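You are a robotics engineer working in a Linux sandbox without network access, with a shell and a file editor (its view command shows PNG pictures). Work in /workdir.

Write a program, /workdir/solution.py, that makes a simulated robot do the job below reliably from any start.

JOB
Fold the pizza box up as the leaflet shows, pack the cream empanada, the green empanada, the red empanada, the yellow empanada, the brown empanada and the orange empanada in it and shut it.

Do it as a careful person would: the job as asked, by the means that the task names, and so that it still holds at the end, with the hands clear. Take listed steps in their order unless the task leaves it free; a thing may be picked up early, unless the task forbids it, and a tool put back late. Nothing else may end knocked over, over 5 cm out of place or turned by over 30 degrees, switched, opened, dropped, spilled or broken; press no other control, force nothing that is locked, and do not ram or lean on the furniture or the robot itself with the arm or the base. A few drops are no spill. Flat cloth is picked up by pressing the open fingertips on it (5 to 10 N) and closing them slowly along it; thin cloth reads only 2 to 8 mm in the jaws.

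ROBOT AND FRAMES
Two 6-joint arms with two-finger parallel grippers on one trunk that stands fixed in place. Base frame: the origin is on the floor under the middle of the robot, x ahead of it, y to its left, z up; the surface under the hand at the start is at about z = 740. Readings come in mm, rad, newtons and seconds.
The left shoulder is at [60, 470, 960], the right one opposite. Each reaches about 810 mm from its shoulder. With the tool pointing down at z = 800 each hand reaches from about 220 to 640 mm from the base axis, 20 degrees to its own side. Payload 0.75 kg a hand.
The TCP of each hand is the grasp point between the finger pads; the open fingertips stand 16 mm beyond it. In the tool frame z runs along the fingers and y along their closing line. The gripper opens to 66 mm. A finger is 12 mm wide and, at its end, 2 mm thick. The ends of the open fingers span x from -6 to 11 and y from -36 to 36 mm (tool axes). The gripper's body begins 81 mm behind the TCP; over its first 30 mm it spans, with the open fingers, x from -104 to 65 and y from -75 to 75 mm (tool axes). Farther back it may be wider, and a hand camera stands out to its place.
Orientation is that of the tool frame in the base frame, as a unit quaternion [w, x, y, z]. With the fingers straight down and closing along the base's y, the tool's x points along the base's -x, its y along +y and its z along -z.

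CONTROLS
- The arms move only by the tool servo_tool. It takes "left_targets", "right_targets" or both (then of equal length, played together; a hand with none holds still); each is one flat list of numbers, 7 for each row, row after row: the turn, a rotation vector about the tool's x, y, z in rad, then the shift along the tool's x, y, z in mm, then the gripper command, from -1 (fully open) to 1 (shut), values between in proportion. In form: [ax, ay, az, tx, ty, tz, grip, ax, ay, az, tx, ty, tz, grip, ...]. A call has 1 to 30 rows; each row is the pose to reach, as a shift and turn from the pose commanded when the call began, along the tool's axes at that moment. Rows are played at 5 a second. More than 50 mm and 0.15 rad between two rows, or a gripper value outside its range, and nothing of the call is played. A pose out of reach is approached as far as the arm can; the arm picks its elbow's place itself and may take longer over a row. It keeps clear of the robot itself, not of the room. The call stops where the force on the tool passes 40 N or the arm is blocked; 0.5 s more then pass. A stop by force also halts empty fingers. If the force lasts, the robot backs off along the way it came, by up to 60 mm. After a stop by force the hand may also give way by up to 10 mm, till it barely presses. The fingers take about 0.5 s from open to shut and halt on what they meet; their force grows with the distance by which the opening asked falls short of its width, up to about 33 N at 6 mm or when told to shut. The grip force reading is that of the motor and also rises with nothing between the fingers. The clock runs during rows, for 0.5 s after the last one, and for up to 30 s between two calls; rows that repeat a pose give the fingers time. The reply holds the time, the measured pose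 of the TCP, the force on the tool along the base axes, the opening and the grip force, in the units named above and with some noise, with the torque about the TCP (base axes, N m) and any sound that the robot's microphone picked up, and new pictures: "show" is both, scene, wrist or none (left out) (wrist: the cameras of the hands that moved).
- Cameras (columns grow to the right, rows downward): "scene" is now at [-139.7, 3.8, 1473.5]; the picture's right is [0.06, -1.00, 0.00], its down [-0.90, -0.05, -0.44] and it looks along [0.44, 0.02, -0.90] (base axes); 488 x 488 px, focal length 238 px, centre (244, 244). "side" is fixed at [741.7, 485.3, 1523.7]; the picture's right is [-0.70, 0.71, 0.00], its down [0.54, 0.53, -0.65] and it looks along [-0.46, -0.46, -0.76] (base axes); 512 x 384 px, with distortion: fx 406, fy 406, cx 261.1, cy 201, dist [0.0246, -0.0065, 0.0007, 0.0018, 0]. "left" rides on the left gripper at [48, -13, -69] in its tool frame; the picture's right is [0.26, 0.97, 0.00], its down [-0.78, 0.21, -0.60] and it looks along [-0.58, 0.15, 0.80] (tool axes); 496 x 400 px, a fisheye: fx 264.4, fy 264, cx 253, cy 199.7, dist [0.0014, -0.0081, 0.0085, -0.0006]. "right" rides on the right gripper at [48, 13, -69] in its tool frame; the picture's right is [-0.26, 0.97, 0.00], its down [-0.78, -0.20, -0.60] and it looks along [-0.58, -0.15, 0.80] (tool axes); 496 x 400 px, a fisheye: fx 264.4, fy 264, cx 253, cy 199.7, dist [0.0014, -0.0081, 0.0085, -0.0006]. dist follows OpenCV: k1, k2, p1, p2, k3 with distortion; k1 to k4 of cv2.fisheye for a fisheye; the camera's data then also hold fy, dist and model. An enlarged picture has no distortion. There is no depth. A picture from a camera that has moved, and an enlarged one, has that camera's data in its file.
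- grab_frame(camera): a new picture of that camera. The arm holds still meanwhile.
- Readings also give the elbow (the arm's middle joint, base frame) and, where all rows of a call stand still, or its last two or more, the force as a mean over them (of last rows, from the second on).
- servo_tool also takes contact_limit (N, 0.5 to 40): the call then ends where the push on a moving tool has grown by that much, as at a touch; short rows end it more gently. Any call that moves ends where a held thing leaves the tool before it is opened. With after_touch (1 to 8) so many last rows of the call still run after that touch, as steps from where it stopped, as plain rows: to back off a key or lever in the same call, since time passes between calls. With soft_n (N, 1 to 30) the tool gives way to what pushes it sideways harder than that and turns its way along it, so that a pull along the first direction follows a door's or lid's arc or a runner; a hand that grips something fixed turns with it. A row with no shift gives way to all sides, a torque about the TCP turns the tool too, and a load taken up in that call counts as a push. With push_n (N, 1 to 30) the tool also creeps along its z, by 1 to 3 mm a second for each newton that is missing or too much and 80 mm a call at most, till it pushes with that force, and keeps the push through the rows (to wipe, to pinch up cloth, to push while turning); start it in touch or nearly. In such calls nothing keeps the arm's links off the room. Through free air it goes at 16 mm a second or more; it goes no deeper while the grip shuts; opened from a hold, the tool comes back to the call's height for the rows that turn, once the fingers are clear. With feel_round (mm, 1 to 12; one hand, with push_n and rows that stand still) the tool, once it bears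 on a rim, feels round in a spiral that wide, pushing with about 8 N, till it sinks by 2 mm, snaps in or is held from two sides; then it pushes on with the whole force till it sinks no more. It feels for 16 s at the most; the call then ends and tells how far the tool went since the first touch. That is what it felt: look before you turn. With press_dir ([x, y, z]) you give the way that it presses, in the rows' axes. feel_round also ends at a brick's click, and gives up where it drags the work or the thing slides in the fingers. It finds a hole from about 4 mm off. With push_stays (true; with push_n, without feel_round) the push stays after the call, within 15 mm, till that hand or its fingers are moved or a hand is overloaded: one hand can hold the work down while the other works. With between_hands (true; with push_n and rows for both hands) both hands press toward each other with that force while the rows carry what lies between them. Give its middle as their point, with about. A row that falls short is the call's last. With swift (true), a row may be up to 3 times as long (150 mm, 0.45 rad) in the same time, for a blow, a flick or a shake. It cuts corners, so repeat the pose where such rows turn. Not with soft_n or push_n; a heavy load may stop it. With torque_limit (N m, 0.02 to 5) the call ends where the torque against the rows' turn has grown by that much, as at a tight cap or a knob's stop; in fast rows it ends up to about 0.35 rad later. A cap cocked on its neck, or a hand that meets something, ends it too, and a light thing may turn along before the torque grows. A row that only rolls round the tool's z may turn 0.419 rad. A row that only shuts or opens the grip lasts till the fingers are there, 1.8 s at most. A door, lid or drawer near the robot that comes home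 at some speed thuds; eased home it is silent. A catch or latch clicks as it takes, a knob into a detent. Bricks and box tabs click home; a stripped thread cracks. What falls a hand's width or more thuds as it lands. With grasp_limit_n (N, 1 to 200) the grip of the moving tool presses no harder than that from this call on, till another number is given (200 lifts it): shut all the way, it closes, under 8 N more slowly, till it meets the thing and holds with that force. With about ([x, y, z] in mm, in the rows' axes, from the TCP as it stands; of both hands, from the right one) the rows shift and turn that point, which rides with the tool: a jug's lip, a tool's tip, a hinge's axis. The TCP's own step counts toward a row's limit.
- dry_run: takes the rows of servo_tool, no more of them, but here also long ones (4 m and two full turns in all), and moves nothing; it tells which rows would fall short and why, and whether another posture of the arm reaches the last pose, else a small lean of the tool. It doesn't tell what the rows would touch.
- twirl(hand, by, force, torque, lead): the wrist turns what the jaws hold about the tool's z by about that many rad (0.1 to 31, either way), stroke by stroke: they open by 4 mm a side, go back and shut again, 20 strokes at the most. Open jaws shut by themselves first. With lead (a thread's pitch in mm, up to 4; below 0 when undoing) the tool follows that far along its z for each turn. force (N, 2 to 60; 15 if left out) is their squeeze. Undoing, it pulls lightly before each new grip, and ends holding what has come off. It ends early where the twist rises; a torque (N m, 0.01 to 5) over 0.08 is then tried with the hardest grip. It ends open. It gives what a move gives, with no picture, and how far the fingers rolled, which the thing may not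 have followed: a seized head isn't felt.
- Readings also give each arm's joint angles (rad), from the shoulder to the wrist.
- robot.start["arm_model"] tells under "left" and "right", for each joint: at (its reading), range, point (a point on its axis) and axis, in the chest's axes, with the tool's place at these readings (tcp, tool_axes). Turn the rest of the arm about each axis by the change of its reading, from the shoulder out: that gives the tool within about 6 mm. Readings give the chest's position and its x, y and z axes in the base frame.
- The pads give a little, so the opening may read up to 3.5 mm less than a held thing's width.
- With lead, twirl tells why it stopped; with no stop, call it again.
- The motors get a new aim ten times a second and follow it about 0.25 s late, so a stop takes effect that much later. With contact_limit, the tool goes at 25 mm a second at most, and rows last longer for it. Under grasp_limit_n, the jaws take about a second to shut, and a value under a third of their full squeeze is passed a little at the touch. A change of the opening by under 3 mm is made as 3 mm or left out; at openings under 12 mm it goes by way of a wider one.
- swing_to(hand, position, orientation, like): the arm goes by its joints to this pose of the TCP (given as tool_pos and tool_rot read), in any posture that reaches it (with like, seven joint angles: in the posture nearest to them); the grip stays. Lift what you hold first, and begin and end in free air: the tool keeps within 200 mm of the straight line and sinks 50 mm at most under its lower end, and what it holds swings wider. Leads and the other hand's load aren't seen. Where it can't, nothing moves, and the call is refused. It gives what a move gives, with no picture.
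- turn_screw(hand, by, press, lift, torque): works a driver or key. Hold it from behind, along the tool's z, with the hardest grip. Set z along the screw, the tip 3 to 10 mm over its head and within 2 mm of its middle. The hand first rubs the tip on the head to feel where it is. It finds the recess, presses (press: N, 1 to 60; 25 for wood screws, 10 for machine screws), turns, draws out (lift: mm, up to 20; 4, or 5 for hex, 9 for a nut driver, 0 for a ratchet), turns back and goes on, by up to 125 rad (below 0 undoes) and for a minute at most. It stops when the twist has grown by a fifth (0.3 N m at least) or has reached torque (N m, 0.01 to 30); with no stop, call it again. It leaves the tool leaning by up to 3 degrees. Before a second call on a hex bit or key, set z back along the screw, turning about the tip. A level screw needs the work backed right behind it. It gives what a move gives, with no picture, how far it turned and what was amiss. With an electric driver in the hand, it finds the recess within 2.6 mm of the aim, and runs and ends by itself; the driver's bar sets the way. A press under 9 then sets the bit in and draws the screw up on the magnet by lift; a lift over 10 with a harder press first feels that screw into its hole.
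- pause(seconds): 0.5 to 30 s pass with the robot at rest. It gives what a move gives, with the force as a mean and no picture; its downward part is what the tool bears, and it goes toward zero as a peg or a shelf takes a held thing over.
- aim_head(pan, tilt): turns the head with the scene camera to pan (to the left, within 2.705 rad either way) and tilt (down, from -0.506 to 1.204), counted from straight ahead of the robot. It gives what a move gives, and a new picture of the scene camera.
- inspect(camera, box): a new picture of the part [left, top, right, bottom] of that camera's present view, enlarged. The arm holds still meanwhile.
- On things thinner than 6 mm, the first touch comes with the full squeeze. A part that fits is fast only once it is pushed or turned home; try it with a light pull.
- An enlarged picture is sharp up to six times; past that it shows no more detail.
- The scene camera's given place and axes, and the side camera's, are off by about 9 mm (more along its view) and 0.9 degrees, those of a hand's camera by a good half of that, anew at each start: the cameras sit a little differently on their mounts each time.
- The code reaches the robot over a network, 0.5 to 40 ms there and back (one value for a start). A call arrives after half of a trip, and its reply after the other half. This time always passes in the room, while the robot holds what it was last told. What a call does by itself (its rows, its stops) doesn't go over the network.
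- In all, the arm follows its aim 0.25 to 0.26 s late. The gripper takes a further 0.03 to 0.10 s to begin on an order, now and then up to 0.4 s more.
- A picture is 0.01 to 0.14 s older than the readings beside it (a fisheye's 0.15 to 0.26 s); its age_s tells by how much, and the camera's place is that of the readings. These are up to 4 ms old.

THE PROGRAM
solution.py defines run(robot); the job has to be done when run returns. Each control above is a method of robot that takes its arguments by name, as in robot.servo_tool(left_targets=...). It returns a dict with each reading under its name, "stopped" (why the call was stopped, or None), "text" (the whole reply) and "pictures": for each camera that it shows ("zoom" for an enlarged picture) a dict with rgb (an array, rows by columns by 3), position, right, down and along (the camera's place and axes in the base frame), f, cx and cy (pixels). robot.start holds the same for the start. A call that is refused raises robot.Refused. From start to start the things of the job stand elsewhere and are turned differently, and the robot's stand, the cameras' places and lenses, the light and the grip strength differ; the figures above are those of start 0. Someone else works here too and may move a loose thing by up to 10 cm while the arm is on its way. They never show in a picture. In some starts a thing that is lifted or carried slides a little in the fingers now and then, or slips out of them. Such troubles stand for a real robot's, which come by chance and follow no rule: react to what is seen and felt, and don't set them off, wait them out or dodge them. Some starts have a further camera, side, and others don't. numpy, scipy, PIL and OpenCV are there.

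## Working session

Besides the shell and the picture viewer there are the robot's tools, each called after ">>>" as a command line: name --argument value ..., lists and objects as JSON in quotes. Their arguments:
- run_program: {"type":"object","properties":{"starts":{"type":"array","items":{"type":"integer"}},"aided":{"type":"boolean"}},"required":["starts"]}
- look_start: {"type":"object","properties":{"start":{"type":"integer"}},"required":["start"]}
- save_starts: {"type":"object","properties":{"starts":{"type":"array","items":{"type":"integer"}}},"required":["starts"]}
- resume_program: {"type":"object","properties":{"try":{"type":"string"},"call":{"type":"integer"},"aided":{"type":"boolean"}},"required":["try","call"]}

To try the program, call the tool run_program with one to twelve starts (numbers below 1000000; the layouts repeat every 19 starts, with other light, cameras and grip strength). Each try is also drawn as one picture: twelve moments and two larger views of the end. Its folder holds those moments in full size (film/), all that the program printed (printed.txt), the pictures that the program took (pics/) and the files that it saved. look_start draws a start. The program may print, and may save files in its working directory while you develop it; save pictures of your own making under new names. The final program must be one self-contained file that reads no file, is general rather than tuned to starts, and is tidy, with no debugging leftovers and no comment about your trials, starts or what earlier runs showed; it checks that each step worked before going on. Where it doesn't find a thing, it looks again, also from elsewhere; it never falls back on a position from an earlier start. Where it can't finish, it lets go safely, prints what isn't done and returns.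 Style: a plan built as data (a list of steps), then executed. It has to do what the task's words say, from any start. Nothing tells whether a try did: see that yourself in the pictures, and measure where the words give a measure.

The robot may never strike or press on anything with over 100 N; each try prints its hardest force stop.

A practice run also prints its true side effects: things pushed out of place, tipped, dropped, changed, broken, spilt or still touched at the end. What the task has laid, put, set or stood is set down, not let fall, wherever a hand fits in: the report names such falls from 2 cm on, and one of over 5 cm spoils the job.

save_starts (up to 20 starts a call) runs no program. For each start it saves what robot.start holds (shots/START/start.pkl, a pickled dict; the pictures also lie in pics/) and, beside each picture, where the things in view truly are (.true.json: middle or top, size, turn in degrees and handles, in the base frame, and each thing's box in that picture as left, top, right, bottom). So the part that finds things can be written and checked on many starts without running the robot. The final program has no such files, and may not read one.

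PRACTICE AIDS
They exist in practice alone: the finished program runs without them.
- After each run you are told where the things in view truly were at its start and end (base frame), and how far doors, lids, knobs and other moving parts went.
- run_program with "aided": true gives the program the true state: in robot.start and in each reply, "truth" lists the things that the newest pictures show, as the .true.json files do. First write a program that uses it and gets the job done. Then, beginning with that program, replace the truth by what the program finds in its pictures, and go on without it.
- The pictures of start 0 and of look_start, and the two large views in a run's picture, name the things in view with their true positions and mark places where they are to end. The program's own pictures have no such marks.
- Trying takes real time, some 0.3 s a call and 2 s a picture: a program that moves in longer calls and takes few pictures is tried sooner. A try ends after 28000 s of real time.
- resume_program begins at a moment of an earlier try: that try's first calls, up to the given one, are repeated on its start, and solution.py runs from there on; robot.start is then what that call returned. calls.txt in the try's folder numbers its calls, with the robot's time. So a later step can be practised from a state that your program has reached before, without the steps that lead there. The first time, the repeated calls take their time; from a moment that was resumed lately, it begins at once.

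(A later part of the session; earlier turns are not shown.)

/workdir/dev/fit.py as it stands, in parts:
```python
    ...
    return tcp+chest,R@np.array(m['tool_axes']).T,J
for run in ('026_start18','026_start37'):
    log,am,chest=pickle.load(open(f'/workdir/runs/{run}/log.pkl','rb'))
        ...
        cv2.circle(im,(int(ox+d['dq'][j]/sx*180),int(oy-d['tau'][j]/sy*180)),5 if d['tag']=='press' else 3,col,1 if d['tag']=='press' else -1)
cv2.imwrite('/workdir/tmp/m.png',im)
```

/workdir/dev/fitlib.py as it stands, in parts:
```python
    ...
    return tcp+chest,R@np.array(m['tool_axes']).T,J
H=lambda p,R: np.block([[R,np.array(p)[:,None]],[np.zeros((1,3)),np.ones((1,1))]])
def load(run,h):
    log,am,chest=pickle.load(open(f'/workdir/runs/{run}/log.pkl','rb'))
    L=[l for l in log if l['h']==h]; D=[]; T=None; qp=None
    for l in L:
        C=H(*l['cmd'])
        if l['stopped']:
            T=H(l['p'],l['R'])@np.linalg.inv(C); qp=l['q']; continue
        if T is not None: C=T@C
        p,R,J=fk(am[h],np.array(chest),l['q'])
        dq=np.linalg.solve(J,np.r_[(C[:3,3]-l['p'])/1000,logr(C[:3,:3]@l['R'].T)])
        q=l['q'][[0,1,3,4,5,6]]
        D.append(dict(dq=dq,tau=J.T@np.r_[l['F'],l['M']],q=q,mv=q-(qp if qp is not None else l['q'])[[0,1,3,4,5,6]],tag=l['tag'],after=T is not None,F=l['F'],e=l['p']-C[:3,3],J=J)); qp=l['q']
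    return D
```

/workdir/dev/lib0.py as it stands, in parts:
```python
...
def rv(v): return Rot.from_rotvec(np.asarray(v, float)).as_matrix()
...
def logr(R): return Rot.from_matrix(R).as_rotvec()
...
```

```bash
cd /workdir; python3 - <<'E'
s=open('dev/fit.py').read()
head=s[:s.index("for run in (")]
ld=s[s.index("def load(run,h):"):s.index("D=load(")]
H="H=lambda p,R: np.block([[R,np.array(p)[:,None]],[np.zeros((1,3)),np.ones((1,1))]])\n"
open('dev/fitlib.py','w').write(head+H+ld)
E
cat > tmp/f2.py <<'E'
exec(open('/workdir/dev/fitlib.py').read())
np.set_printoptions(precision=1,suppress=True,linewidth=190)
D=load('027_start18','left')
for i,d in enumerate(D[:36]): print(i,d['tag'][0],'e',d['e'],'F',d['F'],'dq',d['dq']*1000,'tau',np.round(d['tau'],2).tolist())
im=np.full((800,1200,3),255,np.uint8)
for j in range(6):
    x=np.array([d['dq'][j] for d in D]); y=np.array([d['tau'][j] for d in D]); sx=np.abs(x).max(); sy=np.abs(y).max()
    ox,oy=(j%3)*400+200,(j//3)*400+200
    cv2.line(im,(ox-190,oy),(ox+190,oy),(200,200,200)); cv2.line(im,(ox,oy-190),(ox,oy+190),(200,200,200))
    ok=np.array([not d['after'] for d in D]); k=np.polyfit(x[ok],-y[ok],1)
    cv2.putText(im,f'j{j} dq {sx*1000:.0f} tau {sy:.2f} kp {k[0]:.0f} b {k[1]:.2f}',(ox-190,oy-180),0,.5,(0,0,0))
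    for d in D:
        col=(0,0,255) if d['mv'][j]>.002 else (255,0,0) if d['mv'][j]<-.002 else (0,160,0)
        cv2.circle(im,(int(ox+d['dq'][j]/sx*180),int(oy-d['tau'][j]/sy*180)),3,col,1 if d['after'] else -1)
cv2.imwrite('/workdir/tmp/m.png',im)
E
python3 tmp/f2.py
```

```text
0 a e [-0.7  1.3 -0.6] F [ 0.9 -0.7  0.7] dq [ 3.4 -1.7 -0.4 -1.4 -4.1  4.4] tau [0.06, -0.3, -0.55, 0.05, -0.16, -0.0]
1 a e [-0.7  1.  -1.6] F [0.7 0.  2.5] dq [ 3.7 -5.2 -0.3 -5.2  0.1  8.1] tau [-0.12, -0.8, -0.59, 0.01, -0.04, 0.02]
2 p e [-0.8  1.1 -2. ] F [-0.2 -0.2  1.5] dq [ 2.6 -6.6 -0.1 -1.8  0.4  4.2] tau [0.04, -0.37, -0.12, 0.06, 0.09, 0.04]
3 p e [-0.8  1.  -1.2] F [ 0.9 -0.3  1.3] dq [ 3.5 -3.7 -0.5 -5.4 -1.2  8.2] tau [-0.04, -0.52, -0.57, -0.02, -0.13, 0.0]
4 p e [-0.9  1.2 -1.2] F [1.2 0.2 0.6] dq [ 4.  -3.4 -1.1 -5.4 -0.8  8.7] tau [-0.23, -0.33, -0.49, -0.03, -0.15, 0.01]
5 p e [-1.6  1.4 -1.2] F [ 0.4 -0.4  0.9] dq [ 2.9 -3.1 -1.8 -3.7 -3.1  6.1] tau [0.04, -0.35, -0.35, 0.02, -0.08, 0.01]
6 p e [-1.   1.2 -0.7] F [0.9 0.6 2. ] dq [ 3.8 -1.6 -1.4 -5.6 -2.3  8.7] tau [-0.27, -0.66, -0.48, -0.1, -0.05, -0.02]
7 p e [-1.2  1.4 -0.8] F [0.  0.7 2.2] dq [ 2.9 -1.9 -1.7 -1.9 -2.7  4.6] tau [-0.17, -0.56, -0.12, -0.09, 0.11, -0.02]
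8 p e [-1.1  1.4  1.6] F [-2.2  1.7 11.3] dq [  3.1   5.9  -1.5  -1.9 -10.7   4.7] tau [-0.17, -2.77, -0.24, -0.03, 0.65, 0.02]
9 p e [-1.   1.5  3.9] F [-4.7  4.7 22.4] dq [  3.5  13.5  -1.5  -1.8 -18.3   7.1] tau [-0.65, -5.32, -0.05, -0.17, 1.47, 0.04]
10 p e [-4.6 -5.3  3.8] F [-7.5 -0.7 23.1] dq [-20.1  13.   -1.1  -7.4 -19.   -1.6] tau [1.18, -5.46, -0.08, 0.46, 1.53, 0.05]
11 p e [ -8.3 -12.2   4. ] F [-10.1  -6.5  22.9] dq [-42.9  13.9  -1.8 -16.5 -19.3  -0.6] tau [3.12, -5.47, -0.19, 1.07, 1.48, 0.02]
12 p e [-11.7 -18.9   3.9] F [-14.6  -9.7  24. ] dq [-65.5  14.4  -3.5 -23.8 -16.2  -0.8] tau [4.57, -5.37, 0.78, 1.6, 1.95, 0.05]
13 p e [-0.9  1.5  4. ] F [-6.6  2.4 26. ] dq [  4.8  14.   -1.8  -5.5 -17.6  13.6] tau [0.34, -6.33, -0.32, 0.01, 1.55, -0.07]
14 p e [ 4.3 11.6  3.9] F [-2.  11.8 25.3] dq [ 38.   13.3  -1.1   7.2 -18.5  11.8] tau [-2.86, -6.11, -0.15, -1.02, 1.56, -0.04]
15 p e [ 9.7 21.7  4. ] F [ 0.4 17.8 28. ] dq [ 71.3  13.7  -1.3  21.8 -17.8  10.3] tau [-4.83, -6.86, -0.27, -1.67, 1.68, -0.01]
16 p e [-1.1  1.2  3.9] F [-4.4  3.5 19.4] dq [  0.7  13.7  -1.9   3.6 -17.2  -4.4] tau [-0.39, -4.65, -0.08, -0.09, 1.22, 0.06]
17 p e [-3.7  2.6  3.9] F [-7.1  4.1 22.6] dq [  1.5  18.3 -11.7   1.7 -13.7  -2. ] tau [-0.15, -5.17, 0.61, -0.04, 1.68, 0.03]
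18 p e [-6.2  4.   3.8] F [-10.1   5.4  25. ] dq [  1.7  19.8 -16.    1.4 -19.8  -1.5] tau [-0.17, -5.23, 1.8, 0.08, 2.37, 0.12]
19 p e [-0.9  1.2  3.9] F [-4.9  3.5 23.7] dq [  1.7  11.    3.5   1.6 -26.2  -1.8] tau [-0.22, -5.71, -0.32, -0.14, 1.5, -0.04]
20 p e [ 2.4 -0.5  3.9] F [-1.7  3.7 22.9] dq [  1.4   9.5   7.3   2.  -15.   -2.4] tau [-0.8, -6.1, -1.58, -0.22, 0.8, 0.04]
21 p e [ 5.7 -2.3  4. ] F [ 2.1  1.3 17.9] dq [ 1.8  7.2 12.8  0.4 -6.6 -0.5] tau [-0.64, -5.64, -3.12, -0.21, -0.27, -0.0]
22 p e [-1.1  1.3  3.9] F [-6.   3.9 23.4] dq [ 2.2 15.8 -6.2  0.  -9.6  0.1] tau [-0.26, -5.66, -0.03, -0.07, 1.4, 0.04]
23 p e [-1.3  0.9  3.6] F [-6.4  3.8 25.1] dq [  3.5  13.8  -3.7 -11.8 -12.9   4.4] tau [-0.2, -5.92, 0.06, 0.05, 1.67, 0.07]
24 p e [-0.7  1.5  3.7] F [-5.9  6.1 24. ] dq [  0.6  14.3  -4.2  11.2 -10.8  -7.7] tau [-0.81, -5.61, 0.33, -0.32, 1.59, -0.02]
25 p e [-0.9  1.4  3.6] F [-6.7  3.4 22.5] dq [  4.7  17.  -11.   -5.9   0.8   5.9] tau [-0.04, -5.31, 0.31, 0.04, 1.58, 0.05]
26 p e [-0.6  1.3  3.6] F [-6.7  3.6 29.3] dq [  2.1  10.6   3.5   2.5 -24.4  -4. ] tau [0.02, -6.92, -0.26, -0.04, 1.8, -0.06]
27 p e [-1.   1.4  3.6] F [-5.7  4.5 22.9] dq [ 0.8 15.  -6.6  5.8 -7.7  7.2] tau [-0.31, -5.49, 0.06, -0.26, 1.41, -0.11]
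28 p e [-0.7  2.   3.8] F [-5.3  3.7 21.9] dq [  3.6  15.1  -5.5   3.8 -10.4  -9.3] tau [-0.38, -5.26, -0.06, 0.01, 1.35, 0.12]
29 p e [-0.8  1.6  3.8] F [-4.2  3.4 21.7] dq [  2.3  14.9  -5.    3.7 -10.8   3. ] tau [-0.23, -5.38, -0.51, -0.21, 1.17, -0.11]
30 p e [-0.9  1.6  0. ] F [-1.7  0.8 11.1] dq [ 2.8  1.8 -3.8  1.9 -0.7  5.1] tau [0.07, -3.05, -0.77, -0.03, 0.31, -0.05]
31 p e [-2.6  2.4 -3.7] F [ 1.2 -0.2 -0.4] dq [  1.4 -10.8  -3.2   5.3   1.5  -1.2] tau [-0.07, -0.19, -0.55, -0.07, -0.3, -0.04]
32 p e [-5.2  3.9 -7.5] F [ 1.5 -0.5 -2.9] dq [  2.6 -23.8  -3.    3.1  -1.    1.8] tau [-0.0, 0.48, -0.39, -0.09, -0.39, -0.07]
33 p e [-5.3  3.8 -8.2] F [ 0.4  0.3 -2.9] dq [  2.1 -25.8  -3.4   3.1   1.5   1.5] tau [-0.1, 0.78, 0.27, -0.07, -0.1, -0.03]
34 a e [ -8.4   4.6 -10.1] F [-0.4 -0.8 -3.3] dq [ -0.2 -22.1 -19.    2.1   8.9   0.2] tau [0.36, 0.91, 0.55, 0.03, -0.08, -0.1]
35 a e [-2.   5.9 -8.1] F [-1.9  4.1  0.6] dq [  0.5 -11.2 -12.8   2.6   0.7   5.1] tau [0.06, 0.35, 1.5, -0.05, 0.88, -0.07]
```

View /workdir/tmp/m.png

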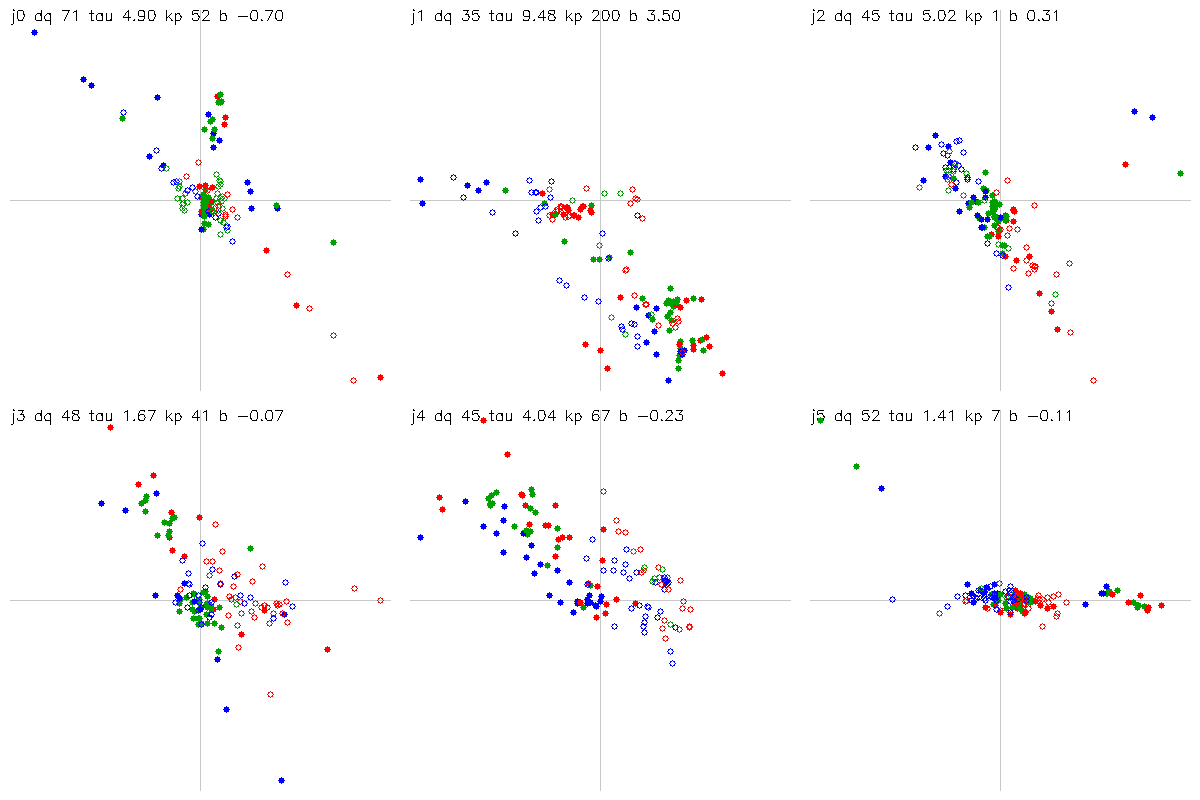

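```bash
cd /workdir; cat > tmp/f3.py <<'E'
exec(open('/workdir/dev/fitlib.py').read())
np.set_printoptions(precision=2,suppress=True,linewidth=190)
for run in ('026_start18','026_start37'):
  for h in ('right','left'):
    D=load(run,h)[:60]
    out=[]
    for j in range(6):
        S=[d for i,d in enumerate(D) if d['tag']=='air' and abs(d['mv'][j])>.06 and i>0]
        A=np.array([[np.sign(d['mv'][j]),d['J'][2,j],1] if j in(1,2,4,3) else [np.sign(d['mv'][j]),0,1] for d in S]); y=np.array([d['dq'][j] for d in S])*1000
        x=np.linalg.lstsq(A,y,rcond=None)[0]; x2=np.linalg.lstsq(A[:,:2],y,rcond=None)[0]
        print(run,h,j,len(S),'fric,grav,const',x,'res %.1f'%np.std(A@x-y),'| no const',x2,'res %.1f'%np.sqrt(np.mean((A[:,:2]@x2-y)**2)))
D=load('027_start18','left')[:35]
for j in range(6):
    S=D[8:30]; print(j,np.polyfit([d['dq'][j] for d in S],[-d['tau'][j] for d in S],1), 1/np.polyfit([-d['tau'][j] for d in S],[d['dq'][j] for d in S],1)[0])
E
python3 tmp/f3.py
```

```text
026_start18 right 0 27 fric,grav,const [3.24 0.   1.6 ] res 3.2 | no const [3.06 0.  ] res 3.6
026_start18 right 1 27 fric,grav,const [ 9.5  98.75 27.7 ] res 6.9 | no const [ 7.6  30.65] res 7.5
026_start18 right 2 28 fric,grav,const [  6.12 -56.21 -27.78] res 7.6 | no const [ 6.06 50.67] res 8.3
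026_start18 right 3 26 fric,grav,const [ 3.07 71.17  1.01] res 5.5 | no const [ 2.66 81.22] res 5.6
026_start18 right 4 25 fric,grav,const [ 0.89 78.29  1.28] res 3.8 | no const [ 1.03 79.31] res 4.0
026_start18 right 5 27 fric,grav,const [9.14 0.   0.05] res 5.3 | no const [9.14 0.  ] res 5.3
026_start18 left 0 26 fric,grav,const [ 4.41  0.   -1.52] res 3.5 | no const [4.18 0.  ] res 3.8
026_start18 left 1 23 fric,grav,const [11.6  50.51 -3.9 ] res 3.2 | no const [11.92 60.03] res 3.2
026_start18 left 2 28 fric,grav,const [  7.43 -39.5   -9.56] res 5.4 | no const [ 7.33 -2.97] res 5.5
026_start18 left 3 26 fric,grav,const [ 3.33 98.79 -4.36] res 6.7 | no const [ 5.09 37.15] res 7.9
026_start18 left 4 26 fric,grav,const [ -0.2  104.28  -4.83] res 5.3 | no const [-0.39 79.1 ] res 7.1
026_start18 left 5 26 fric,grav,const [8.37 0.   4.37] res 5.9 | no const [8.03 0.  ] res 7.3
026_start37 right 0 27 fric,grav,const [3.15 0.   1.14] res 3.6 | no const [3.02 0.  ] res 3.8
026_start37 right 1 27 fric,grav,const [ 10.36 105.35  30.3 ] res 5.6 | no const [ 8.3  30.85] res 6.4
026_start37 right 2 28 fric,grav,const [  7.99 -72.53 -32.44] res 6.5 | no const [ 7.92 52.26] res 7.6
026_start37 right 3 26 fric,grav,const [ 2.96 75.64  0.45] res 4.9 | no const [ 2.78 80.16] res 4.9
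026_start37 right 4 25 fric,grav,const [ 3.28 59.57  2.07] res 3.7 | no const [ 3.51 61.08] res 4.2
026_start37 right 5 27 fric,grav,const [ 7.7   0.   -0.15] res 6.7 | no const [7.71 0.  ] res 6.7
026_start37 left 0 26 fric,grav,const [ 4.04  0.   -3.78] res 2.3 | no const [3.46 0.  ] res 4.4
026_start37 left 1 23 fric,grav,const [ 10.67  20.54 -13.04] res 3.2 | no const [11.75 52.45] res 3.5
026_start37 left 2 28 fric,grav,const [ 9.02  0.7  -3.93] res 6.8 | no const [ 8.97 15.73] res 6.8
026_start37 left 3 26 fric,grav,const [  2.84 104.66  -0.57] res 4.9 | no const [ 3.04 97.87] res 4.9
026_start37 left 4 26 fric,grav,const [ 1.83 79.28 -0.97] res 4.3 | no const [ 1.78 74.52] res 4.4
026_start37 left 5 26 fric,grav,const [7.62 0.   1.31] res 5.2 | no const [7.52 0.  ] res 5.4
0 [69.52  0.11] 71.8976233568926
1 [41.11  4.98] 1586.2468164984768
2 [126.37   0.49] 166.54960781865
3 [59.98  0.08] 72.79316190974171
4 [33.22 -0.93] 211.03396821657736
5 [ 4.39 -0.02] 25.0437452990148
```

```bash
cd /workdir; cat > tmp/f4.py <<'E'
exec(open('/workdir/dev/fitlib.py').read())
from scipy.optimize import least_squares
np.set_printoptions(precision=2,suppress=True,linewidth=190)
for run in ('026_start18','026_start37'):
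  log,am,chest=pickle.load(open(f'/workdir/runs/{run}/log.pkl','rb'))
  for h in ('right','left'):
    L=[l for l in log if l['h']==h][:60]; D=load(run,h)[:60]
    p0=np.array([400,-400,950.]) if h=='right' else np.array([330,400,1000.])
    def res(x):
        out=[]
        for i,(l,d) in enumerate(zip(L,D)):
            if l['tag']!='air' or i==0: continue
            Q=rv(x[3:6]/1000); p=Q@(l['cmd'][0]-p0)+p0+x[:3]; R=Q@l['cmd'][1]
            dq=np.linalg.solve(d['J'],np.r_[(p-l['p'])/1000,logr(R@l['R'].T)])*1000
            g=np.r_[0,x[12:16],0]*d['J'][2]
            r=dq-x[6:12]*np.sign(d['mv'])-g
            out.append(r*(np.abs(d['mv'])>.06))
        return np.array(out)
    s=least_squares(lambda x:res(x).ravel(),np.zeros(16)); x=s.x
    print(run,h,'T',x[:6],'fric',x[6:12],'grav',x[12:],'res',res(x).std(0))
E
python3 tmp/f4.py
```

```text
026_start18 right T [-0.54 -0.83  0.43  0.02 -1.55 -2.13] fric [3.68 7.79 5.87 3.06 0.85 9.63] grav [38.61 38.37 77.45 79.23] res [3.18 7.1  7.95 5.22 3.59 5.18]
026_start18 left T [ 1.24 -1.36 -2.89  5.6  14.05 -3.57] fric [ 3.72 10.96  7.64  3.85  0.02  6.81] grav [ 22.74  21.17  13.86 103.49] res [3.18 2.86 5.67 4.6  4.8  3.46]
026_start37 right T [ 0.26 -0.34 -0.47 -0.29 -0.68 -1.62] fric [3.11 8.23 8.02 3.1  3.41 7.84] grav [28.14 51.96 79.55 60.81] res [3.48 6.19 7.28 4.62 3.35 6.58]
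026_start37 left T [-0.87 -0.55 -2.13  6.51 10.43 -4.29] fric [ 3.99 11.34  8.3   2.8   1.68  6.93] grav [36.25  0.11 56.42 63.8 ] res [2.19 2.77 6.44 4.32 4.22 4.21]
```

```bash
cd /workdir; python3 - <<'E'
s=open('tmp/f4.py').read()
s=s.replace("            r=dq-x[6:12]*np.sign(d['mv'])-g\n            out.append(r*(np.abs(d['mv'])>.06))","""            c0=L[i-1]['cmd']; mv=np.linalg.solve(d['J'],np.r_[(l['cmd'][0]-c0[0])/1000,logr(l['cmd'][1]@c0[1].T)])
            r=dq-x[6:12]*np.sign(mv)-g
            out.append(r*(np.abs(mv)>.1))""")
s+="""
    if run=='026_start18' and h=='right':
        r=res(x); A=[(l,d) for i,(l,d) in enumerate(zip(L,D)) if l['tag']=='air' and i]
        for ri,(l,d) in list(zip(r,A))[:16]: print('   ',ri,d['mv'],d['q'])
"""
open('tmp/f4.py','w').write(s)
E
python3 tmp/f4.py
```

```text
026_start18 right T [-1.03 -0.92 -0.97 -1.67  3.31 -1.42] fric [ 3.82 11.31  9.    5.62  1.54  9.79] grav [41.57 23.31 57.08 69.05] res [2.79 3.75 4.74 3.61 3.63 4.18]
    [3.1  0.93 3.84 0.   0.5  6.78] [-0.53  0.16 -0.33  0.07  0.29 -0.64] [0.43 0.36 1.76 0.15 0.81 0.22]
    [-2.43 -1.85  2.51 -4.07  0.59 -1.91] [-0.4   0.16 -0.29  0.19  0.61 -1.16] [ 0.03  0.53  1.47  0.34  1.41 -0.94]
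    [-6.06 -4.59  4.18  0.   -2.16 -6.96] [-0.13 -0.18  0.22 -0.13 -0.24 -0.58] [-0.12  0.35  1.7   0.2   1.18 -1.55]
    [-3.41 -1.98  1.72 -2.25 -2.26  5.64] [ 0.97  0.19 -0.31 -0.18  0.29  2.12] [0.86 0.54 1.39 0.02 1.47 0.57]
    [ 0.    4.48 -0.53 -1.23  0.79  3.76] [-0.07 -0.24  0.51 -0.04 -0.82  1.09] [ 0.79  0.32  1.9  -0.03  0.64  1.67]
    [ 2.25  1.91  0.08  2.86 -3.5   2.94] [-1.04 -0.07 -0.08  0.16  0.64 -1.67] [-0.23  0.25  1.82  0.12  1.28  0.03]
    [ 4.67 -2.   -4.98  0.01  4.85  9.05] [ 0.66 -0.2   0.2  -0.15 -0.18  1.4 ] [ 0.43  0.04  2.02 -0.04  1.13  1.43]
    [ 2.09  6.91 -7.33  0.24  0.53  5.97] [-0.23  0.39 -0.55 -0.11  0.33 -0.29] [ 0.2   0.46  1.46 -0.16  1.44  1.14]
    [-0.   -5.06  6.16  3.29 -4.91  2.91] [ 0.02 -0.14  0.39 -0.3  -0.5  -0.73] [ 0.22  0.34  1.82 -0.46  0.94  0.4 ]
    [ 0.    4.6  -6.5  -2.91  2.43  0.36] [ 0.07  0.12 -0.39  0.6   0.44 -0.01] [0.29 0.43 1.48 0.13 1.37 0.4 ]
    [ -5.86   0.   -10.75  -0.    11.13   0.  ] [-0.46 -0.18  0.47  0.06 -0.3   0.03] [-0.17  0.27  1.94  0.19  1.07  0.43]
    [-4.26 -3.51  3.16  3.46  0.95 -6.32] [ 1.09  0.09 -0.3  -0.3   0.11  0.6 ] [ 0.91  0.35  1.64 -0.12  1.2   1.03]
    [-1.64 -0.    0.47 -4.54  5.82  4.01] [-0.49 -0.19  0.23  0.36 -0.01 -1.67] [ 0.41  0.17  1.87  0.24  1.19 -0.64]
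    [ 5.37 -0.   -1.16 -1.68  1.26  2.49] [ 0.15 -0.02  0.22 -0.52 -0.16  0.36] [ 0.56  0.14  2.11 -0.27  1.02 -0.29]
    [ 2.8   5.35  1.2   1.06 -4.04  7.16] [-0.27  0.15 -0.23  0.5  -0.36 -0.42] [ 0.29  0.3   1.89  0.23  0.66 -0.71]
    [-1.45 -4.63  0.89  0.97  2.71 -5.69] [ 0.64 -0.1   0.03 -0.17  0.26  1.84] [0.93 0.19 1.92 0.07 0.93 1.13]
026_start18 left T [ 0.98 -1.26 -2.64  3.86 13.05 -2.87] fric [ 3.38 10.72  8.48  4.74  2.2   7.1 ] grav [27.7  13.12 43.13 34.75] res [2.61 2.92 4.74 3.61 3.82 3.39]
026_start37 right T [-0.45 -0.62 -1.74 -1.88  3.93 -0.52] fric [ 3.5  11.37 10.27  5.69  4.72  8.73] grav [33.12 30.73 48.69 28.85] res [3.14 3.12 3.68 3.49 3.29 4.88]
026_start37 left T [-0.52 -0.8  -1.33  4.21  8.41 -4.1 ] fric [ 4.3  11.68 10.31  4.13  6.14  7.37] grav [40.51  3.95 59.37  2.57] res [1.79 2.8  4.27 3.11 2.74 3.8 ]
```

```bash
cd /workdir; cat > dev/core.py <<'E'
import numpy as np, pickle, cv2, time, os
from scipy.spatial.transform import Rotation as Rot
np.set_printoptions(precision=1, suppress=True, linewidth=170)
X, Y, Z = np.eye(3)
DOWN = np.diag([-1., 1., -1.])
def vec(*v): return np.array(v, float)
def unit(v): return np.asarray(v, float) / np.linalg.norm(v)
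def expr(v): return Rot.from_rotvec(np.asarray(v, float)).as_matrix()
def logr(R): return Rot.from_matrix(R).as_rotvec()
def turn(axis, deg): return expr(unit(axis) * np.radians(deg))
def rx(d): return turn(X, d)
def ry(d): return turn(Y, d)
def rz(d): return turn(Z, d)
def q2r(q): return Rot.from_quat([q[1], q[2], q[3], q[0]]).as_matrix()
def r2q(R):
    q = Rot.from_matrix(R).as_quat(); return [float(q[3]), float(q[0]), float(q[1]), float(q[2])]
JOINTS = [0, 1, 3, 4, 5, 6]
SPRING = vec(68, 330, 190, 70, 80, 25)
STICK = vec(3.7, 11.3, 9.5, 5, 3, 8) / 1000
SAG = vec(0, 36, 20, 50, 45, 0) / 1000
NO_LOAD = np.zeros(6)
class Pose:
    """TCP place and turn, opening, jaw order, and the wrench (about the TCP) the hand is to exert."""
    def __init__(s, p, R, w, load=NO_LOAD, jaw=None):
        s.p, s.R, s.w, s.load = np.array(p, float), R, w, load
        s.jaw = w if jaw is None else jaw
    def tip(s, side=0): return s.p + s.R @ vec(0, side * s.w / 2, 16)
def tip_pose(tip, R, w, side=0, force=(0, 0, 0), moment=(0, 0, 0), jaw=None):
    arm = R @ vec(0, side * w / 2, 16); force = np.array(force, float)
    return Pose(tip - arm, R, w, np.r_[force, np.cross(arm / 1000, force) + moment], jaw)
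def blend(a, b, t):
    return Pose(a.p + (b.p - a.p) * t, a.R @ expr(logr(a.R.T @ b.R) * t), a.w + (b.w - a.w) * t, a.load + (b.load - a.load) * t, a.jaw + (b.jaw - a.jaw) * t)
class Arm:
    def __init__(s, rig, name):
        s.rig, s.name = rig, name
        m = rig.robot.start['arm_model'][name] if 'arm_model' in rig.robot.start else pickle.load(open('/workdir/shots/0/start.pkl', 'rb'))['arm_model'][name]
        chest = np.array(rig.robot.start['chest position'])
        s.axes = [unit(m['axis'][j]) for j in JOINTS]; s.points = [chest + m['point'][j] for j in JOINTS]
        s.q0 = np.array(m['at'])[JOINTS]; s.limits = np.array(m['range'])[JOINTS]
        s.tcp = chest + m['tcp']; s.frame = Rot.from_matrix(np.array(m['tool_axes']).T).as_matrix()
        s.drift = np.zeros(6); s.offset = np.zeros(6); s.goal = s.now(); s.sync()
    def read(s, key): return s.rig.last[s.name + '_' + key]
    def q(s): return np.array(s.read('joint angles'))[JOINTS]
    def force(s): return np.array(s.read('wrist_force'))
    def now(s): return Pose(s.read('tool_pos'), q2r(s.read('tool_rot')), s.read('width'))
    def kin(s, q):
        R, t, cols = np.eye(3), np.zeros(3), []
        for axis, point, angle in zip(s.axes, s.points, q - s.q0):
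            a, p = R @ axis, R @ point + t
            Q = expr(a * angle); R, t = Q @ R, Q @ (t - p) + p; cols.append((a, p))
        tcp = R @ s.tcp + t
        return tcp, R @ s.frame, np.array([np.r_[np.cross(a, tcp - p) / 1000, a] for a, p in cols]).T
    def solve(s, pose, q):
        for _ in range(30):
            p, R, J = s.kin(q); e = np.r_[(pose.p - p) / 1000, logr(pose.R @ R.T)]
            if np.abs(e).max() < 5e-5: break
            d = J.T @ np.linalg.solve(J @ J.T + 1e-6 * np.eye(6), e)
            q = q + d * min(1, .4 / np.abs(d).max())
        return q, J, np.abs(e).max() < 1e-3
    def sync(s):
        now = s.now(); s.cmd = (now.p + s.offset[:3] * 1000, expr(s.offset[3:]) @ now.R)
    def swing(s, pose, **k):
        s.rig.note(s.rig.robot.swing_to(hand=s.name, position=[float(v) for v in pose.p], orientation=r2q(pose.R), **k))
        s.cmd = (pose.p, pose.R); s.goal = Pose(pose.p, pose.R, s.goal.w, jaw=s.goal.jaw); s.drift = np.zeros(6)
    def play(s, poses, free=False, press=None, **k):
        q = s.solve(s.goal, s.q())[0]
        for i in range(0, len(poses), 30):
            p0, R0 = s.cmd; flat = []
            for pose in poses[i:i + 30]:
                q1, J, _ = s.solve(pose, q)
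                s.drift = np.clip(s.drift + (q1 - q) / .002, -1, 1); q = q1
                s.offset = J @ (STICK * s.drift + SAG * J[2] + J.T @ pose.load / SPRING)
                p, R = pose.p + s.offset[:3] * 1000, expr(s.offset[3:]) @ pose.R
                flat += [*logr(R0.T @ R), *(R0.T @ (p - p0)), np.clip(1 - pose.jaw / 33, -1, 1)]
            if press is not None: k['press_dir'] = [float(v) for v in R0.T @ unit(press)]; k['push_n'] = float(np.linalg.norm(press))
            r = s.rig.note(s.rig.robot.servo_tool(**{s.name + '_targets': [float(v) for v in flat]}, **k))
            s.cmd, s.goal = (p, R), pose
            if 'commanded pose is now the measured' in r['text']:
                s.offset = np.zeros(6); s.sync(); s.goal = s.now(); s.goal.jaw = pose.jaw
            if r['stopped']: return r
        if free: s.sync()
        return r
    def rows(s, way, step=30., ang=5., rows=1, jaw=25.):
        out, a = [], s.goal
        for b in way:
            n = int(np.ceil(max(rows, np.linalg.norm(b.p - a.p) / step, np.degrees(np.linalg.norm(logr(a.R.T @ b.R))) / ang, abs(b.jaw - a.jaw) / jaw, np.linalg.norm(b.load - a.load) / 10)))
            out += [blend(a, b, (i + 1) / n) for i in range(n)]; a = b
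        return out
    def go(s, *way, step=30., ang=5., rows=1, jaw=25., **k): return s.play(s.rows(way, step, ang, rows, jaw), **k)
class Rig:
    def __init__(s, robot):
        s.robot = robot; s.last = robot.start; s.n = -1; s.truth = {}; s.note(robot.start)
        s.left, s.right = Arm(s, 'left'), Arm(s, 'right')
    def note(s, r):
        s.n += 1
        if 'right_tool_pos' in r:
            s.last = r
            for l in r['text'].split('\n'):
                if s.n and not l.startswith(('time:', 'left_', 'right_', 'chest', 'head pan', 'right joints allow', 'left joints allow', 'stops so far')): print(f'  [{s.n}]', l[:170])
        for t in r.get('truth') or []: s.truth[t['name']] = dict(t, n=s.n)
        return r
    def save(s):
        pickle.dump((s.n, s.truth, [(a.cmd, a.drift, a.offset, vars(a.goal)) for a in (s.left, s.right)]), open(f'state_{s.n}.pkl', 'wb'))
    def load(s, f):
        s.n, s.truth, A = pickle.load(open(f, 'rb'))
        for a, (a.cmd, a.drift, a.offset, g) in zip((s.left, s.right), A): a.goal = Pose(g['p'], g['R'], g['w'], g['load'], g['jaw'])
    def grab(s, cam): return s.note(s.robot.grab_frame(camera=cam))['pictures'][cam]
    def head(s, pan, tilt): return s.note(s.robot.aim_head(pan=pan, tilt=tilt))['pictures']['scene']
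    def angles(s):
        b = s.truth.get('pizza box')
        return str(b and (b['centre'], b['yaw'], b['n'])) + ' ' + str({k[10:]: v['now'] if v['n'] == s.n else (v['now'], v['n']) for k, v in s.truth.items() if 'now' in v and abs(v['now']) > .5})
    def frame(s):
        b = s.truth['pizza box']; return vec(*b['centre'][:2], 743), rz(b['yaw'] - 180)
E
cat > dev/p1.py <<'E'
def run(robot):
    g=Rig(robot); a=g.right; c,B=g.frame()
    g.left.swing(Pose([330,400,1050],DOWN,66))
    RR=lambda L: B@ry(L)@rz(90)@DOWN
    def P(x,z,L,w,P=0,f=0,M=0,jaw=None,side=1): return tip_pose(c+B@vec(x,0,z),RR(L),w,side,B@vec(-f,0,-P),B@vec(0,-M,0),jaw)
    def rep(tag):
        n=a.now(); print(g.n,tag,'tips',B.T@(n.tip(1)-c),B.T@(n.tip(-1)-c),'F',B.T@a.force(),'M %.2f'%(B.T@a.read('moment'))[1],'w',n.w,'gf',a.read('finger_force'),g.angles())
    a.swing(P(94,120,0,66))
    a.go(P(94,10,2.8,62),free=True,show='wrist'); rep('above')
    a.go(P(94,0,2.8,62),P(94,0,2.8,62,28,4),step=4,show='wrist'); rep('down'); g.save()
    a.go(P(94,0,2.8,55,30,8,jaw=0),rows=5,jaw=70,grasp_limit_n=24,show='wrist'); rep('closed'); g.save()
    for L in (-7,-15,-22,-30,-38,-46):
        a.go(P(94,0,L,55,30,8,min(.7,-L*.04),jaw=0),ang=2.5,show='wrist'); rep(f'roll {L}'); g.save()
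        if a.now().w<35: break
E
cat dev/core.py dev/p1.py > solution.py
```

```text
(no output)
```

>>> run_program --starts '[18]' --aided true

```text
start 18: the program ran to its end; ended at 17 s after 11 calls; force stops 0; side effects: pz box left side is still touched; picture: runs/028_start18/film.png
truly, at the start (base frame, mm): pizza box middle [383.0, -314.0, 741.0], turned 170.0 degrees; empanada middle [460.0, 176.0, 754.0], turned 134.0 degrees; pizza box inside top [383.0, -316.0, 743.0], turned 170.0 degrees; empanada middle [524.0, 101.0, 754.0], turned 124.0 degrees; empanada middle [401.0, 126.0, 754.0], turned 127.0 degrees; empanada middle [465.0, 50.0, 754.0], turned 137.0 degrees; empanada middle [341.0, 75.0, 754.0], turned 135.0 degrees; empanada middle [405.0, 0.0, 754.0], turned 126.0 degrees; baking sheet middle [434.0, 89.0, 744.0], turned 130.0 degrees; pizza box front wall middle [405.0, -185.0, 741.0], turned to -0.0 degrees (shut 90.0, open 0.0); pizza box right front ear middle [282.0, -162.0, 741.0], turned to -0.0 degrees (shut 90.0, open 0.0); pizza box right side middle [259.0, -293.0, 741.0], turned to 0.0 degrees (shut 90.0, open 0.0); pizza box wall top middle [410.0, -158.0, 741.0], turned to 0.0 degrees (shut 90.0, open 0.0); pizza box inner wall middle [414.0, -132.0, 741.0], turned to 0.0 degrees (shut 90.0, open 0.0); pizza box left front ear middle [529.0, -205.0, 741.0], turned to -0.0 degrees (shut 90.0, open 0.0); pizza box left side middle [507.0, -336.0, 741.0], turned to 0.0 degrees (shut 90.0, open 0.0)
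truly, at the end (base frame, mm): pizza box middle [371.0, -315.0, 741.0], turned 171.0 degrees; empanada middle [460.0, 176.0, 754.0], turned 134.0 degrees; pizza box inside top [371.0, -316.0, 743.0], turned 171.0 degrees; empanada middle [524.0, 101.0, 754.0], turned 124.0 degrees; empanada middle [401.0, 126.0, 754.0], turned 127.0 degrees; empanada middle [465.0, 50.0, 754.0], turned 137.0 degrees; empanada middle [341.0, 75.0, 754.0], turned 135.0 degrees; empanada middle [405.0, 0.0, 754.0], turned 126.0 degrees; pizza box left side middle [487.0, -333.0, 760.0], turned to 48.2 degrees (shut 90.0, open 0.0); pizza box left back ear middle [467.0, -461.0, 759.0], turned to 0.1 degrees (shut 90.0, open 0.0); pizza box left front ear middle [507.0, -202.0, 759.0], turned to 0.2 degrees (shut 90.0, open 0.0); pizza box back wall middle [351.0, -444.0, 741.0], turned to 0.0 degrees (shut 90.0, open 0.0); pizza box front wall middle [391.0, -185.0, 742.0], turned to 0.2 degrees (shut 90.0, open 0.0); pizza box wall top middle [395.0, -158.0, 742.0], turned to -0.0 degrees (shut 90.0, open 0.0); pizza box leaflet middle [673.0, -359.0, 873.0], turned -95.0 degrees; pizza box inner wall middle [399.0, -132.0, 742.0], turned to -0.0 degrees (shut 90.0, open 0.0)
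truly, parts that move: pizza box front wall turns from 90 (shut) to 0 (open) degrees: -0 at the start, -0 to 0.2 on the way, 0.2 at the end; pizza box right front ear turns from 90 (shut) to 0 (open) degrees: -0 at the start, -0 to -0 on the way, -0 at the end; pizza box right side turns from 90 (shut) to 0 (open) degrees: 0 at the start, 0 to 0 on the way, 0 at the end; pizza box wall top turns from 90 (shut) to 0 (open) degrees: 0 at the start, 0 to 0 on the way, -0 at the end; pizza box inner wall turns from 90 (shut) to 0 (open) degrees: 0 at the start, 0 to 0 on the way, -0 at the end; pizza box left front ear turns from 90 (shut) to 0 (open) degrees: -0 at the start, -0 to 0.2 on the way, 0.2 at the end; pizza box left side turns from 90 (shut) to 0 (open) degrees: 0 at the start, 0 to 48.2 on the way, 48.2 at the end; pizza box left back ear turns from 90 (shut) to 0 (open) degrees: 0 at the start, 0 to 0.1 on the way, 0.1 at the end
3 above tips [91.6  0.1  7.9] [153.7   0.3   4.6] F [-4.6 -1.8  0.6] M -0.00 w 62.2 gf 0.0 ([383.0, -314.0, 741.0], 170.0, 3) {}
4 down tips [94.7 -0.5  0.1] [156.   -0.4  -3.1] F [ 2.8 -0.2 25.6] M 0.75 w 61.4 gf 0.1 ([383.0, -314.0, 741.0], 170.0, 4) {}
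5 closed tips [94.5 -0.9  0.2] [139.5  -1.1  -2.2] F [ 9.9  1.8 18.4] M 0.40 w 45.1 gf 19.1 ([374.0, -314.0, 741.0], 171.0, 5) {'left side': 0.9}
6 roll -7 tips [92.6 -1.5  0.3] [136.7  -1.5   5.1] F [10.3  1.1 21.1] M 0.62 w 44.4 gf 19.4 ([371.0, -315.0, 741.0], 171.0, 6) {'left side': 10.1}
7 roll -15 tips [92.4 -2.   0.6] [135.4  -2.1  11.4] F [ 9.   1.1 21.8] M 0.67 w 44.4 gf 19.4 ([371.0, -315.0, 741.0], 171.0, 7) {'left side': 17.8}
8 roll -22 tips [92.1 -2.6  0.8] [133.5  -2.8  16.7] F [ 9.9  1.2 18.1] M 0.52 w 44.4 gf 19.4 ([371.0, -315.0, 741.0], 171.0, 8) {'left side': 24.8}
9 roll -30 tips [92.1 -3.   0.8] [130.9  -3.3  22.4] F [ 5.4 -0.2 20.2] M 0.52 w 44.4 gf 20.1 ([371.0, -315.0, 741.0], 171.0, 9) {'left side': 32.6}
10 roll -38 tips [92.8 -3.5  1.5] [127.6  -3.9  28. ] F [ 0.2 -3.9 26.8] M 0.58 w 43.7 gf 19.7 ([371.0, -315.0, 741.0], 171.0, 10) {'left side': 40.7}
11 roll -46 tips [92.5 -4.   1.8] [123.5  -4.5  32.5] F [ 1.3 -3.9 33.4] M 0.54 w 43.7 gf 19.4 ([371.0, -315.0, 741.0], 171.0, 11) {'left side': 48.2}
```

```bash
cd /workdir; cat > dev/p2.py <<'E'
def run(robot):
    g=Rig(robot); a=g.right; g.load('/workdir/runs/028_start18/state_11.pkl'); c,B=g.frame()
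    RR=lambda L: B@ry(L)@rz(90)@DOWN
    def P(x,z,L,w,P=0,f=0,M=0,jaw=None,side=1): return tip_pose(c+B@vec(x,0,z),RR(L),w,side,B@vec(-f,0,-P),B@vec(0,-M,0),jaw)
    def rep(tag):
        n=a.now(); print(g.n,tag,'tips',B.T@(n.tip(1)-c),B.T@(n.tip(-1)-c),'F',B.T@a.force(),'M %.2f'%(B.T@a.read('moment'))[1],'w',n.w,'gf',a.read('finger_force'),g.angles())
    a.go(P(103,0,-28,44,12,0,.1,jaw=0),show='wrist'); rep('back')
    a.go(P(102,0,-28,56,6),rows=3,jaw=70,show='wrist',grasp_limit_n=200); rep('open')
    a.go(P(101,0,0,56,6),show='wrist'); rep('upright'); g.note(robot.pause(seconds=5)); g.grab('right'); rep('wait'); g.save()
    a.go(P(101,0,0,42,15,0,.2,jaw=0),rows=4,jaw=70,grasp_limit_n=24,show='wrist'); rep('closed'); g.save()
    for L in (-15,-30,-45):
        w=a.now().w
        a.go(P(101,0,L,w,15,0,.7,jaw=0),ang=4,show='wrist'); rep(f'roll {L}'); g.save()
    a.go(P(101,0,-28,w,8,0,.1,jaw=0),show='wrist'); rep('back')
    a.go(P(101,0,-28,w+12,6),rows=3,jaw=70,show='wrist',grasp_limit_n=200); rep('open')
    a.go(P(100,0,0,w+12,6),show='wrist'); rep('upright'); g.save()
    a.go(P(100,0,0,3,12,0,.6,jaw=0),rows=8,jaw=70,show='wrist'); rep('shut'); g.save()
    for L in (-10,-20,-28):
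        a.go(P(100,0,L,3,12,0,.7,jaw=0),ang=4,show='wrist'); rep(f'roll {L}'); g.save()
    a.go(P(100,0,-5,3,6,0,0,jaw=0),show='wrist'); rep('back')
    a.go(P(88,2,0,30),rows=3,jaw=70,show='wrist'); rep('open')
    a.go(P(88,70,0,30),show='wrist',free=True); rep('up'); g.save()
E
cat dev/core.py dev/p2.py > solution.py
```

```text
(no output)
```

>>> resume_program --try "028_start18" --call 11 --aided true

```text
start 18: the program ran to its end; ended at 47 s after 19 calls; force stops 0; side effects: none; picture: runs/029_start18/film.png
truly, at the start (base frame, mm): pizza box middle [383.0, -314.0, 741.0], turned 170.0 degrees; empanada middle [460.0, 176.0, 754.0], turned 134.0 degrees; pizza box inside top [383.0, -316.0, 743.0], turned 170.0 degrees; empanada middle [524.0, 101.0, 754.0], turned 124.0 degrees; empanada middle [401.0, 126.0, 754.0], turned 127.0 degrees; empanada middle [465.0, 50.0, 754.0], turned 137.0 degrees; empanada middle [341.0, 75.0, 754.0], turned 135.0 degrees; empanada middle [405.0, 0.0, 754.0], turned 126.0 degrees; baking sheet middle [434.0, 89.0, 744.0], turned 130.0 degrees; pizza box front wall middle [405.0, -185.0, 741.0], turned to -0.0 degrees (shut 90.0, open 0.0); pizza box right front ear middle [282.0, -162.0, 741.0], turned to -0.0 degrees (shut 90.0, open 0.0); pizza box right side middle [259.0, -293.0, 741.0], turned to 0.0 degrees (shut 90.0, open 0.0); pizza box wall top middle [410.0, -158.0, 741.0], turned to 0.0 degrees (shut 90.0, open 0.0); pizza box inner wall middle [414.0, -132.0, 741.0], turned to 0.0 degrees (shut 90.0, open 0.0); pizza box left front ear middle [529.0, -205.0, 741.0], turned to -0.0 degrees (shut 90.0, open 0.0); pizza box left side middle [507.0, -336.0, 741.0], turned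 to 0.0 degrees (shut 90.0, open 0.0)
truly, at the end (base frame, mm): pizza box middle [331.0, -326.0, 741.0], turned 178.0 degrees; empanada middle [460.0, 176.0, 754.0], turned 134.0 degrees; pizza box inside top [331.0, -328.0, 743.0], turned 178.0 degrees; empanada middle [524.0, 101.0, 754.0], turned 124.0 degrees; empanada middle [401.0, 126.0, 754.0], turned 127.0 degrees; empanada middle [465.0, 50.0, 754.0], turned 137.0 degrees; empanada middle [341.0, 75.0, 754.0], turned 135.0 degrees; empanada middle [405.0, 0.0, 754.0], turned 126.0 degrees; pizza box left side middle [456.0, -330.0, 746.0], turned to 11.6 degrees (shut 90.0, open 0.0); pizza box left front ear middle [461.0, -198.0, 746.0], turned to 0.2 degrees (shut 90.0, open 0.0); pizza box left back ear middle [452.0, -460.0, 746.0], turned to 0.1 degrees (shut 90.0, open 0.0); pizza box leaflet middle [673.0, -359.0, 873.0], turned -95.0 degrees; pizza box front wall middle [336.0, -195.0, 742.0], turned to 0.7 degrees (shut 90.0, open 0.0); pizza box back wall middle [327.0, -457.0, 742.0], turned to 0.1 degrees (shut 90.0, open 0.0); pizza box wall top middle [337.0, -168.0, 742.0], turned to -0.0 degrees (shut 90.0, open 0.0); pizza box inner wall middle [337.0, -141.0, 742.0], turned to -0.0 degrees (shut 90.0, open 0.0)
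truly, parts that move: pizza box front wall turns from 90 (shut) to 0 (open) degrees: -0 at the start, -0 to 0.8 on the way, 0.7 at the end; pizza box right front ear turns from 90 (shut) to 0 (open) degrees: -0 at the start, -0 to -0 on the way, -0 at the end; pizza box right side turns from 90 (shut) to 0 (open) degrees: 0 at the start, 0 to 0 on the way, 0 at the end; pizza box wall top turns from 90 (shut) to 0 (open) degrees: 0 at the start, 0 to 0 on the way, -0 at the end; pizza box inner wall turns from 90 (shut) to 0 (open) degrees: 0 at the start, 0 to 0 on the way, -0 at the end; pizza box left front ear turns from 90 (shut) to 0 (open) degrees: -0 at the start, -0 to 0.2 on the way, 0.2 at the end; pizza box left side turns from 90 (shut) to 0 (open) degrees: 0 at the start, 0 to 48.2 on the way, 11.6 at the end; pizza box left back ear turns from 90 (shut) to 0 (open) degrees: 0 at the start, 0 to 0.1 on the way, 0.1 at the end
d tips [113.4  -0.3   3.9] [137.8  -0.6   4.3] F [6.6 2.3 8.5] M 0.21 w 24.4 gf 15.5 ([360.0, -317.0, 742.0], 173.0, 17) {'left side': 9.9}
18 roll -15 tips [110.4  -4.3   0.3] [110.4  -4.3   0.3] F [ 3.3 -0.1  2.2] M 0.03 w 0.0 gf 17.9 ([351.0, -318.0, 750.0], 173.0, 18) {'front wall': 0.6, 'left side': 5.0, 'back wall': 1.4}
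19 roll -30 tips [101.   -6.6   0.3] [101.   -6.6   0.3] F [4.5 1.4 3.6] M -0.02 w 0.0 gf 18.1 ([341.0, -324.0, 750.0], 176.0, 19) {'front wall': 0.6, 'left side': 4.7, 'back wall': 1.4}
20 roll -45 tips [101.5  -7.1  -0.1] [101.5  -7.1  -0.1] F [-2.3 -1.8 15.9] M -0.08 w 0.0 gf 18.1 ([341.0, -324.0, 750.0], 176.0, 20) {'front wall': 0.7, 'left side': 4.7, 'back wall': 1.4}
21 back tips [100.9  -5.6   0.2] [100.9  -5.6   0.2] F [-1.  -0.8  3.8] M -0.04 w 0.0 gf 17.9 ([341.0, -324.0, 750.0], 176.0, 21) {'front wall': 0.7, 'left side': 4.7, 'back wall': 1.4}
22 open tips [101.5  -2.7   1.6] [112.3  -2.8   7.3] F [-1.1 -1.7  1.6] M -0.02 w 12.2 gf 0.0 ([340.0, -323.0, 745.0], 176.0, 22) {'front wall': 0.8, 'left side': 4.1}
23 upright tips [101.5   0.5   0.3] [113.3   0.5   0.3] F [-1.3 -0.2  5.5] M -0.03 w 11.8 gf 0.0 ([341.0, -323.0, 749.0], 176.0, 23) {'front wall': 0.8, 'left side': 4.1, 'back wall': 1.2}
24 shut tips [101.8  -0.6   0. ] [101.8  -0.6   0. ] F [4.4 1.3 5. ] M 0.02 w 0.0 gf 26.1 ([342.0, -323.0, 748.0], 176.0, 24) {'front wall': 0.8, 'left side': 3.7, 'back wall': 1.0}
25 roll -10 tips [101.7  -1.   -0. ] [101.7  -1.   -0. ] F [2.5 1.6 3.5] M -0.01 w 0.0 gf 25.7 ([342.0, -323.0, 748.0], 176.0, 25) {'front wall': 0.8, 'left side': 3.7, 'back wall': 1.0}
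26 roll -20 tips [101.5  -1.7  -0. ] [101.5  -1.7  -0. ] F [4.4 3.1 2.9] M 0.01 w 0.0 gf 25.5 ([342.0, -323.0, 748.0], 176.0, 26) {'front wall': 0.8, 'left side': 3.7, 'back wall': 1.0}
27 roll -28 tips [100.3  -3.2   0.4] [100.3  -3.2   0.4] F [4.6 2.9 2.5] M -0.05 w 0.0 gf 25.9 ([341.0, -324.0, 748.0], 177.0, 27) {'front wall': 0.8, 'left side': 3.7, 'back wall': 1.0}
28 back tips [98.7 -0.8  0.1] [98.7 -0.8  0.1] F [-5.3 -2.1  5.4] M -0.03 w 0.0 gf 25.9 ([340.0, -325.0, 748.0], 177.0, 28) {'front wall': 0.8, 'left side': 3.5, 'back wall': 0.9}
29 open tips [88.3  0.5  3.6] [117.9   0.5   3.6] F [-4.  -1.4  2.4] M -0.01 w 29.6 gf 0.2 ([331.0, -326.0, 741.0], 178.0, 29) {'front wall': 0.7, 'left side': 7.3}
30 up tips [89.2  1.5 71.2] [118.8   1.6  71.2] F [ 0.9  0.6 -2.1] M -0.02 w 29.6 gf 0.1 ([331.0, -326.0, 741.0], 178.0, 30) {'front wall': 0.7, 'left side': 11.6}
```

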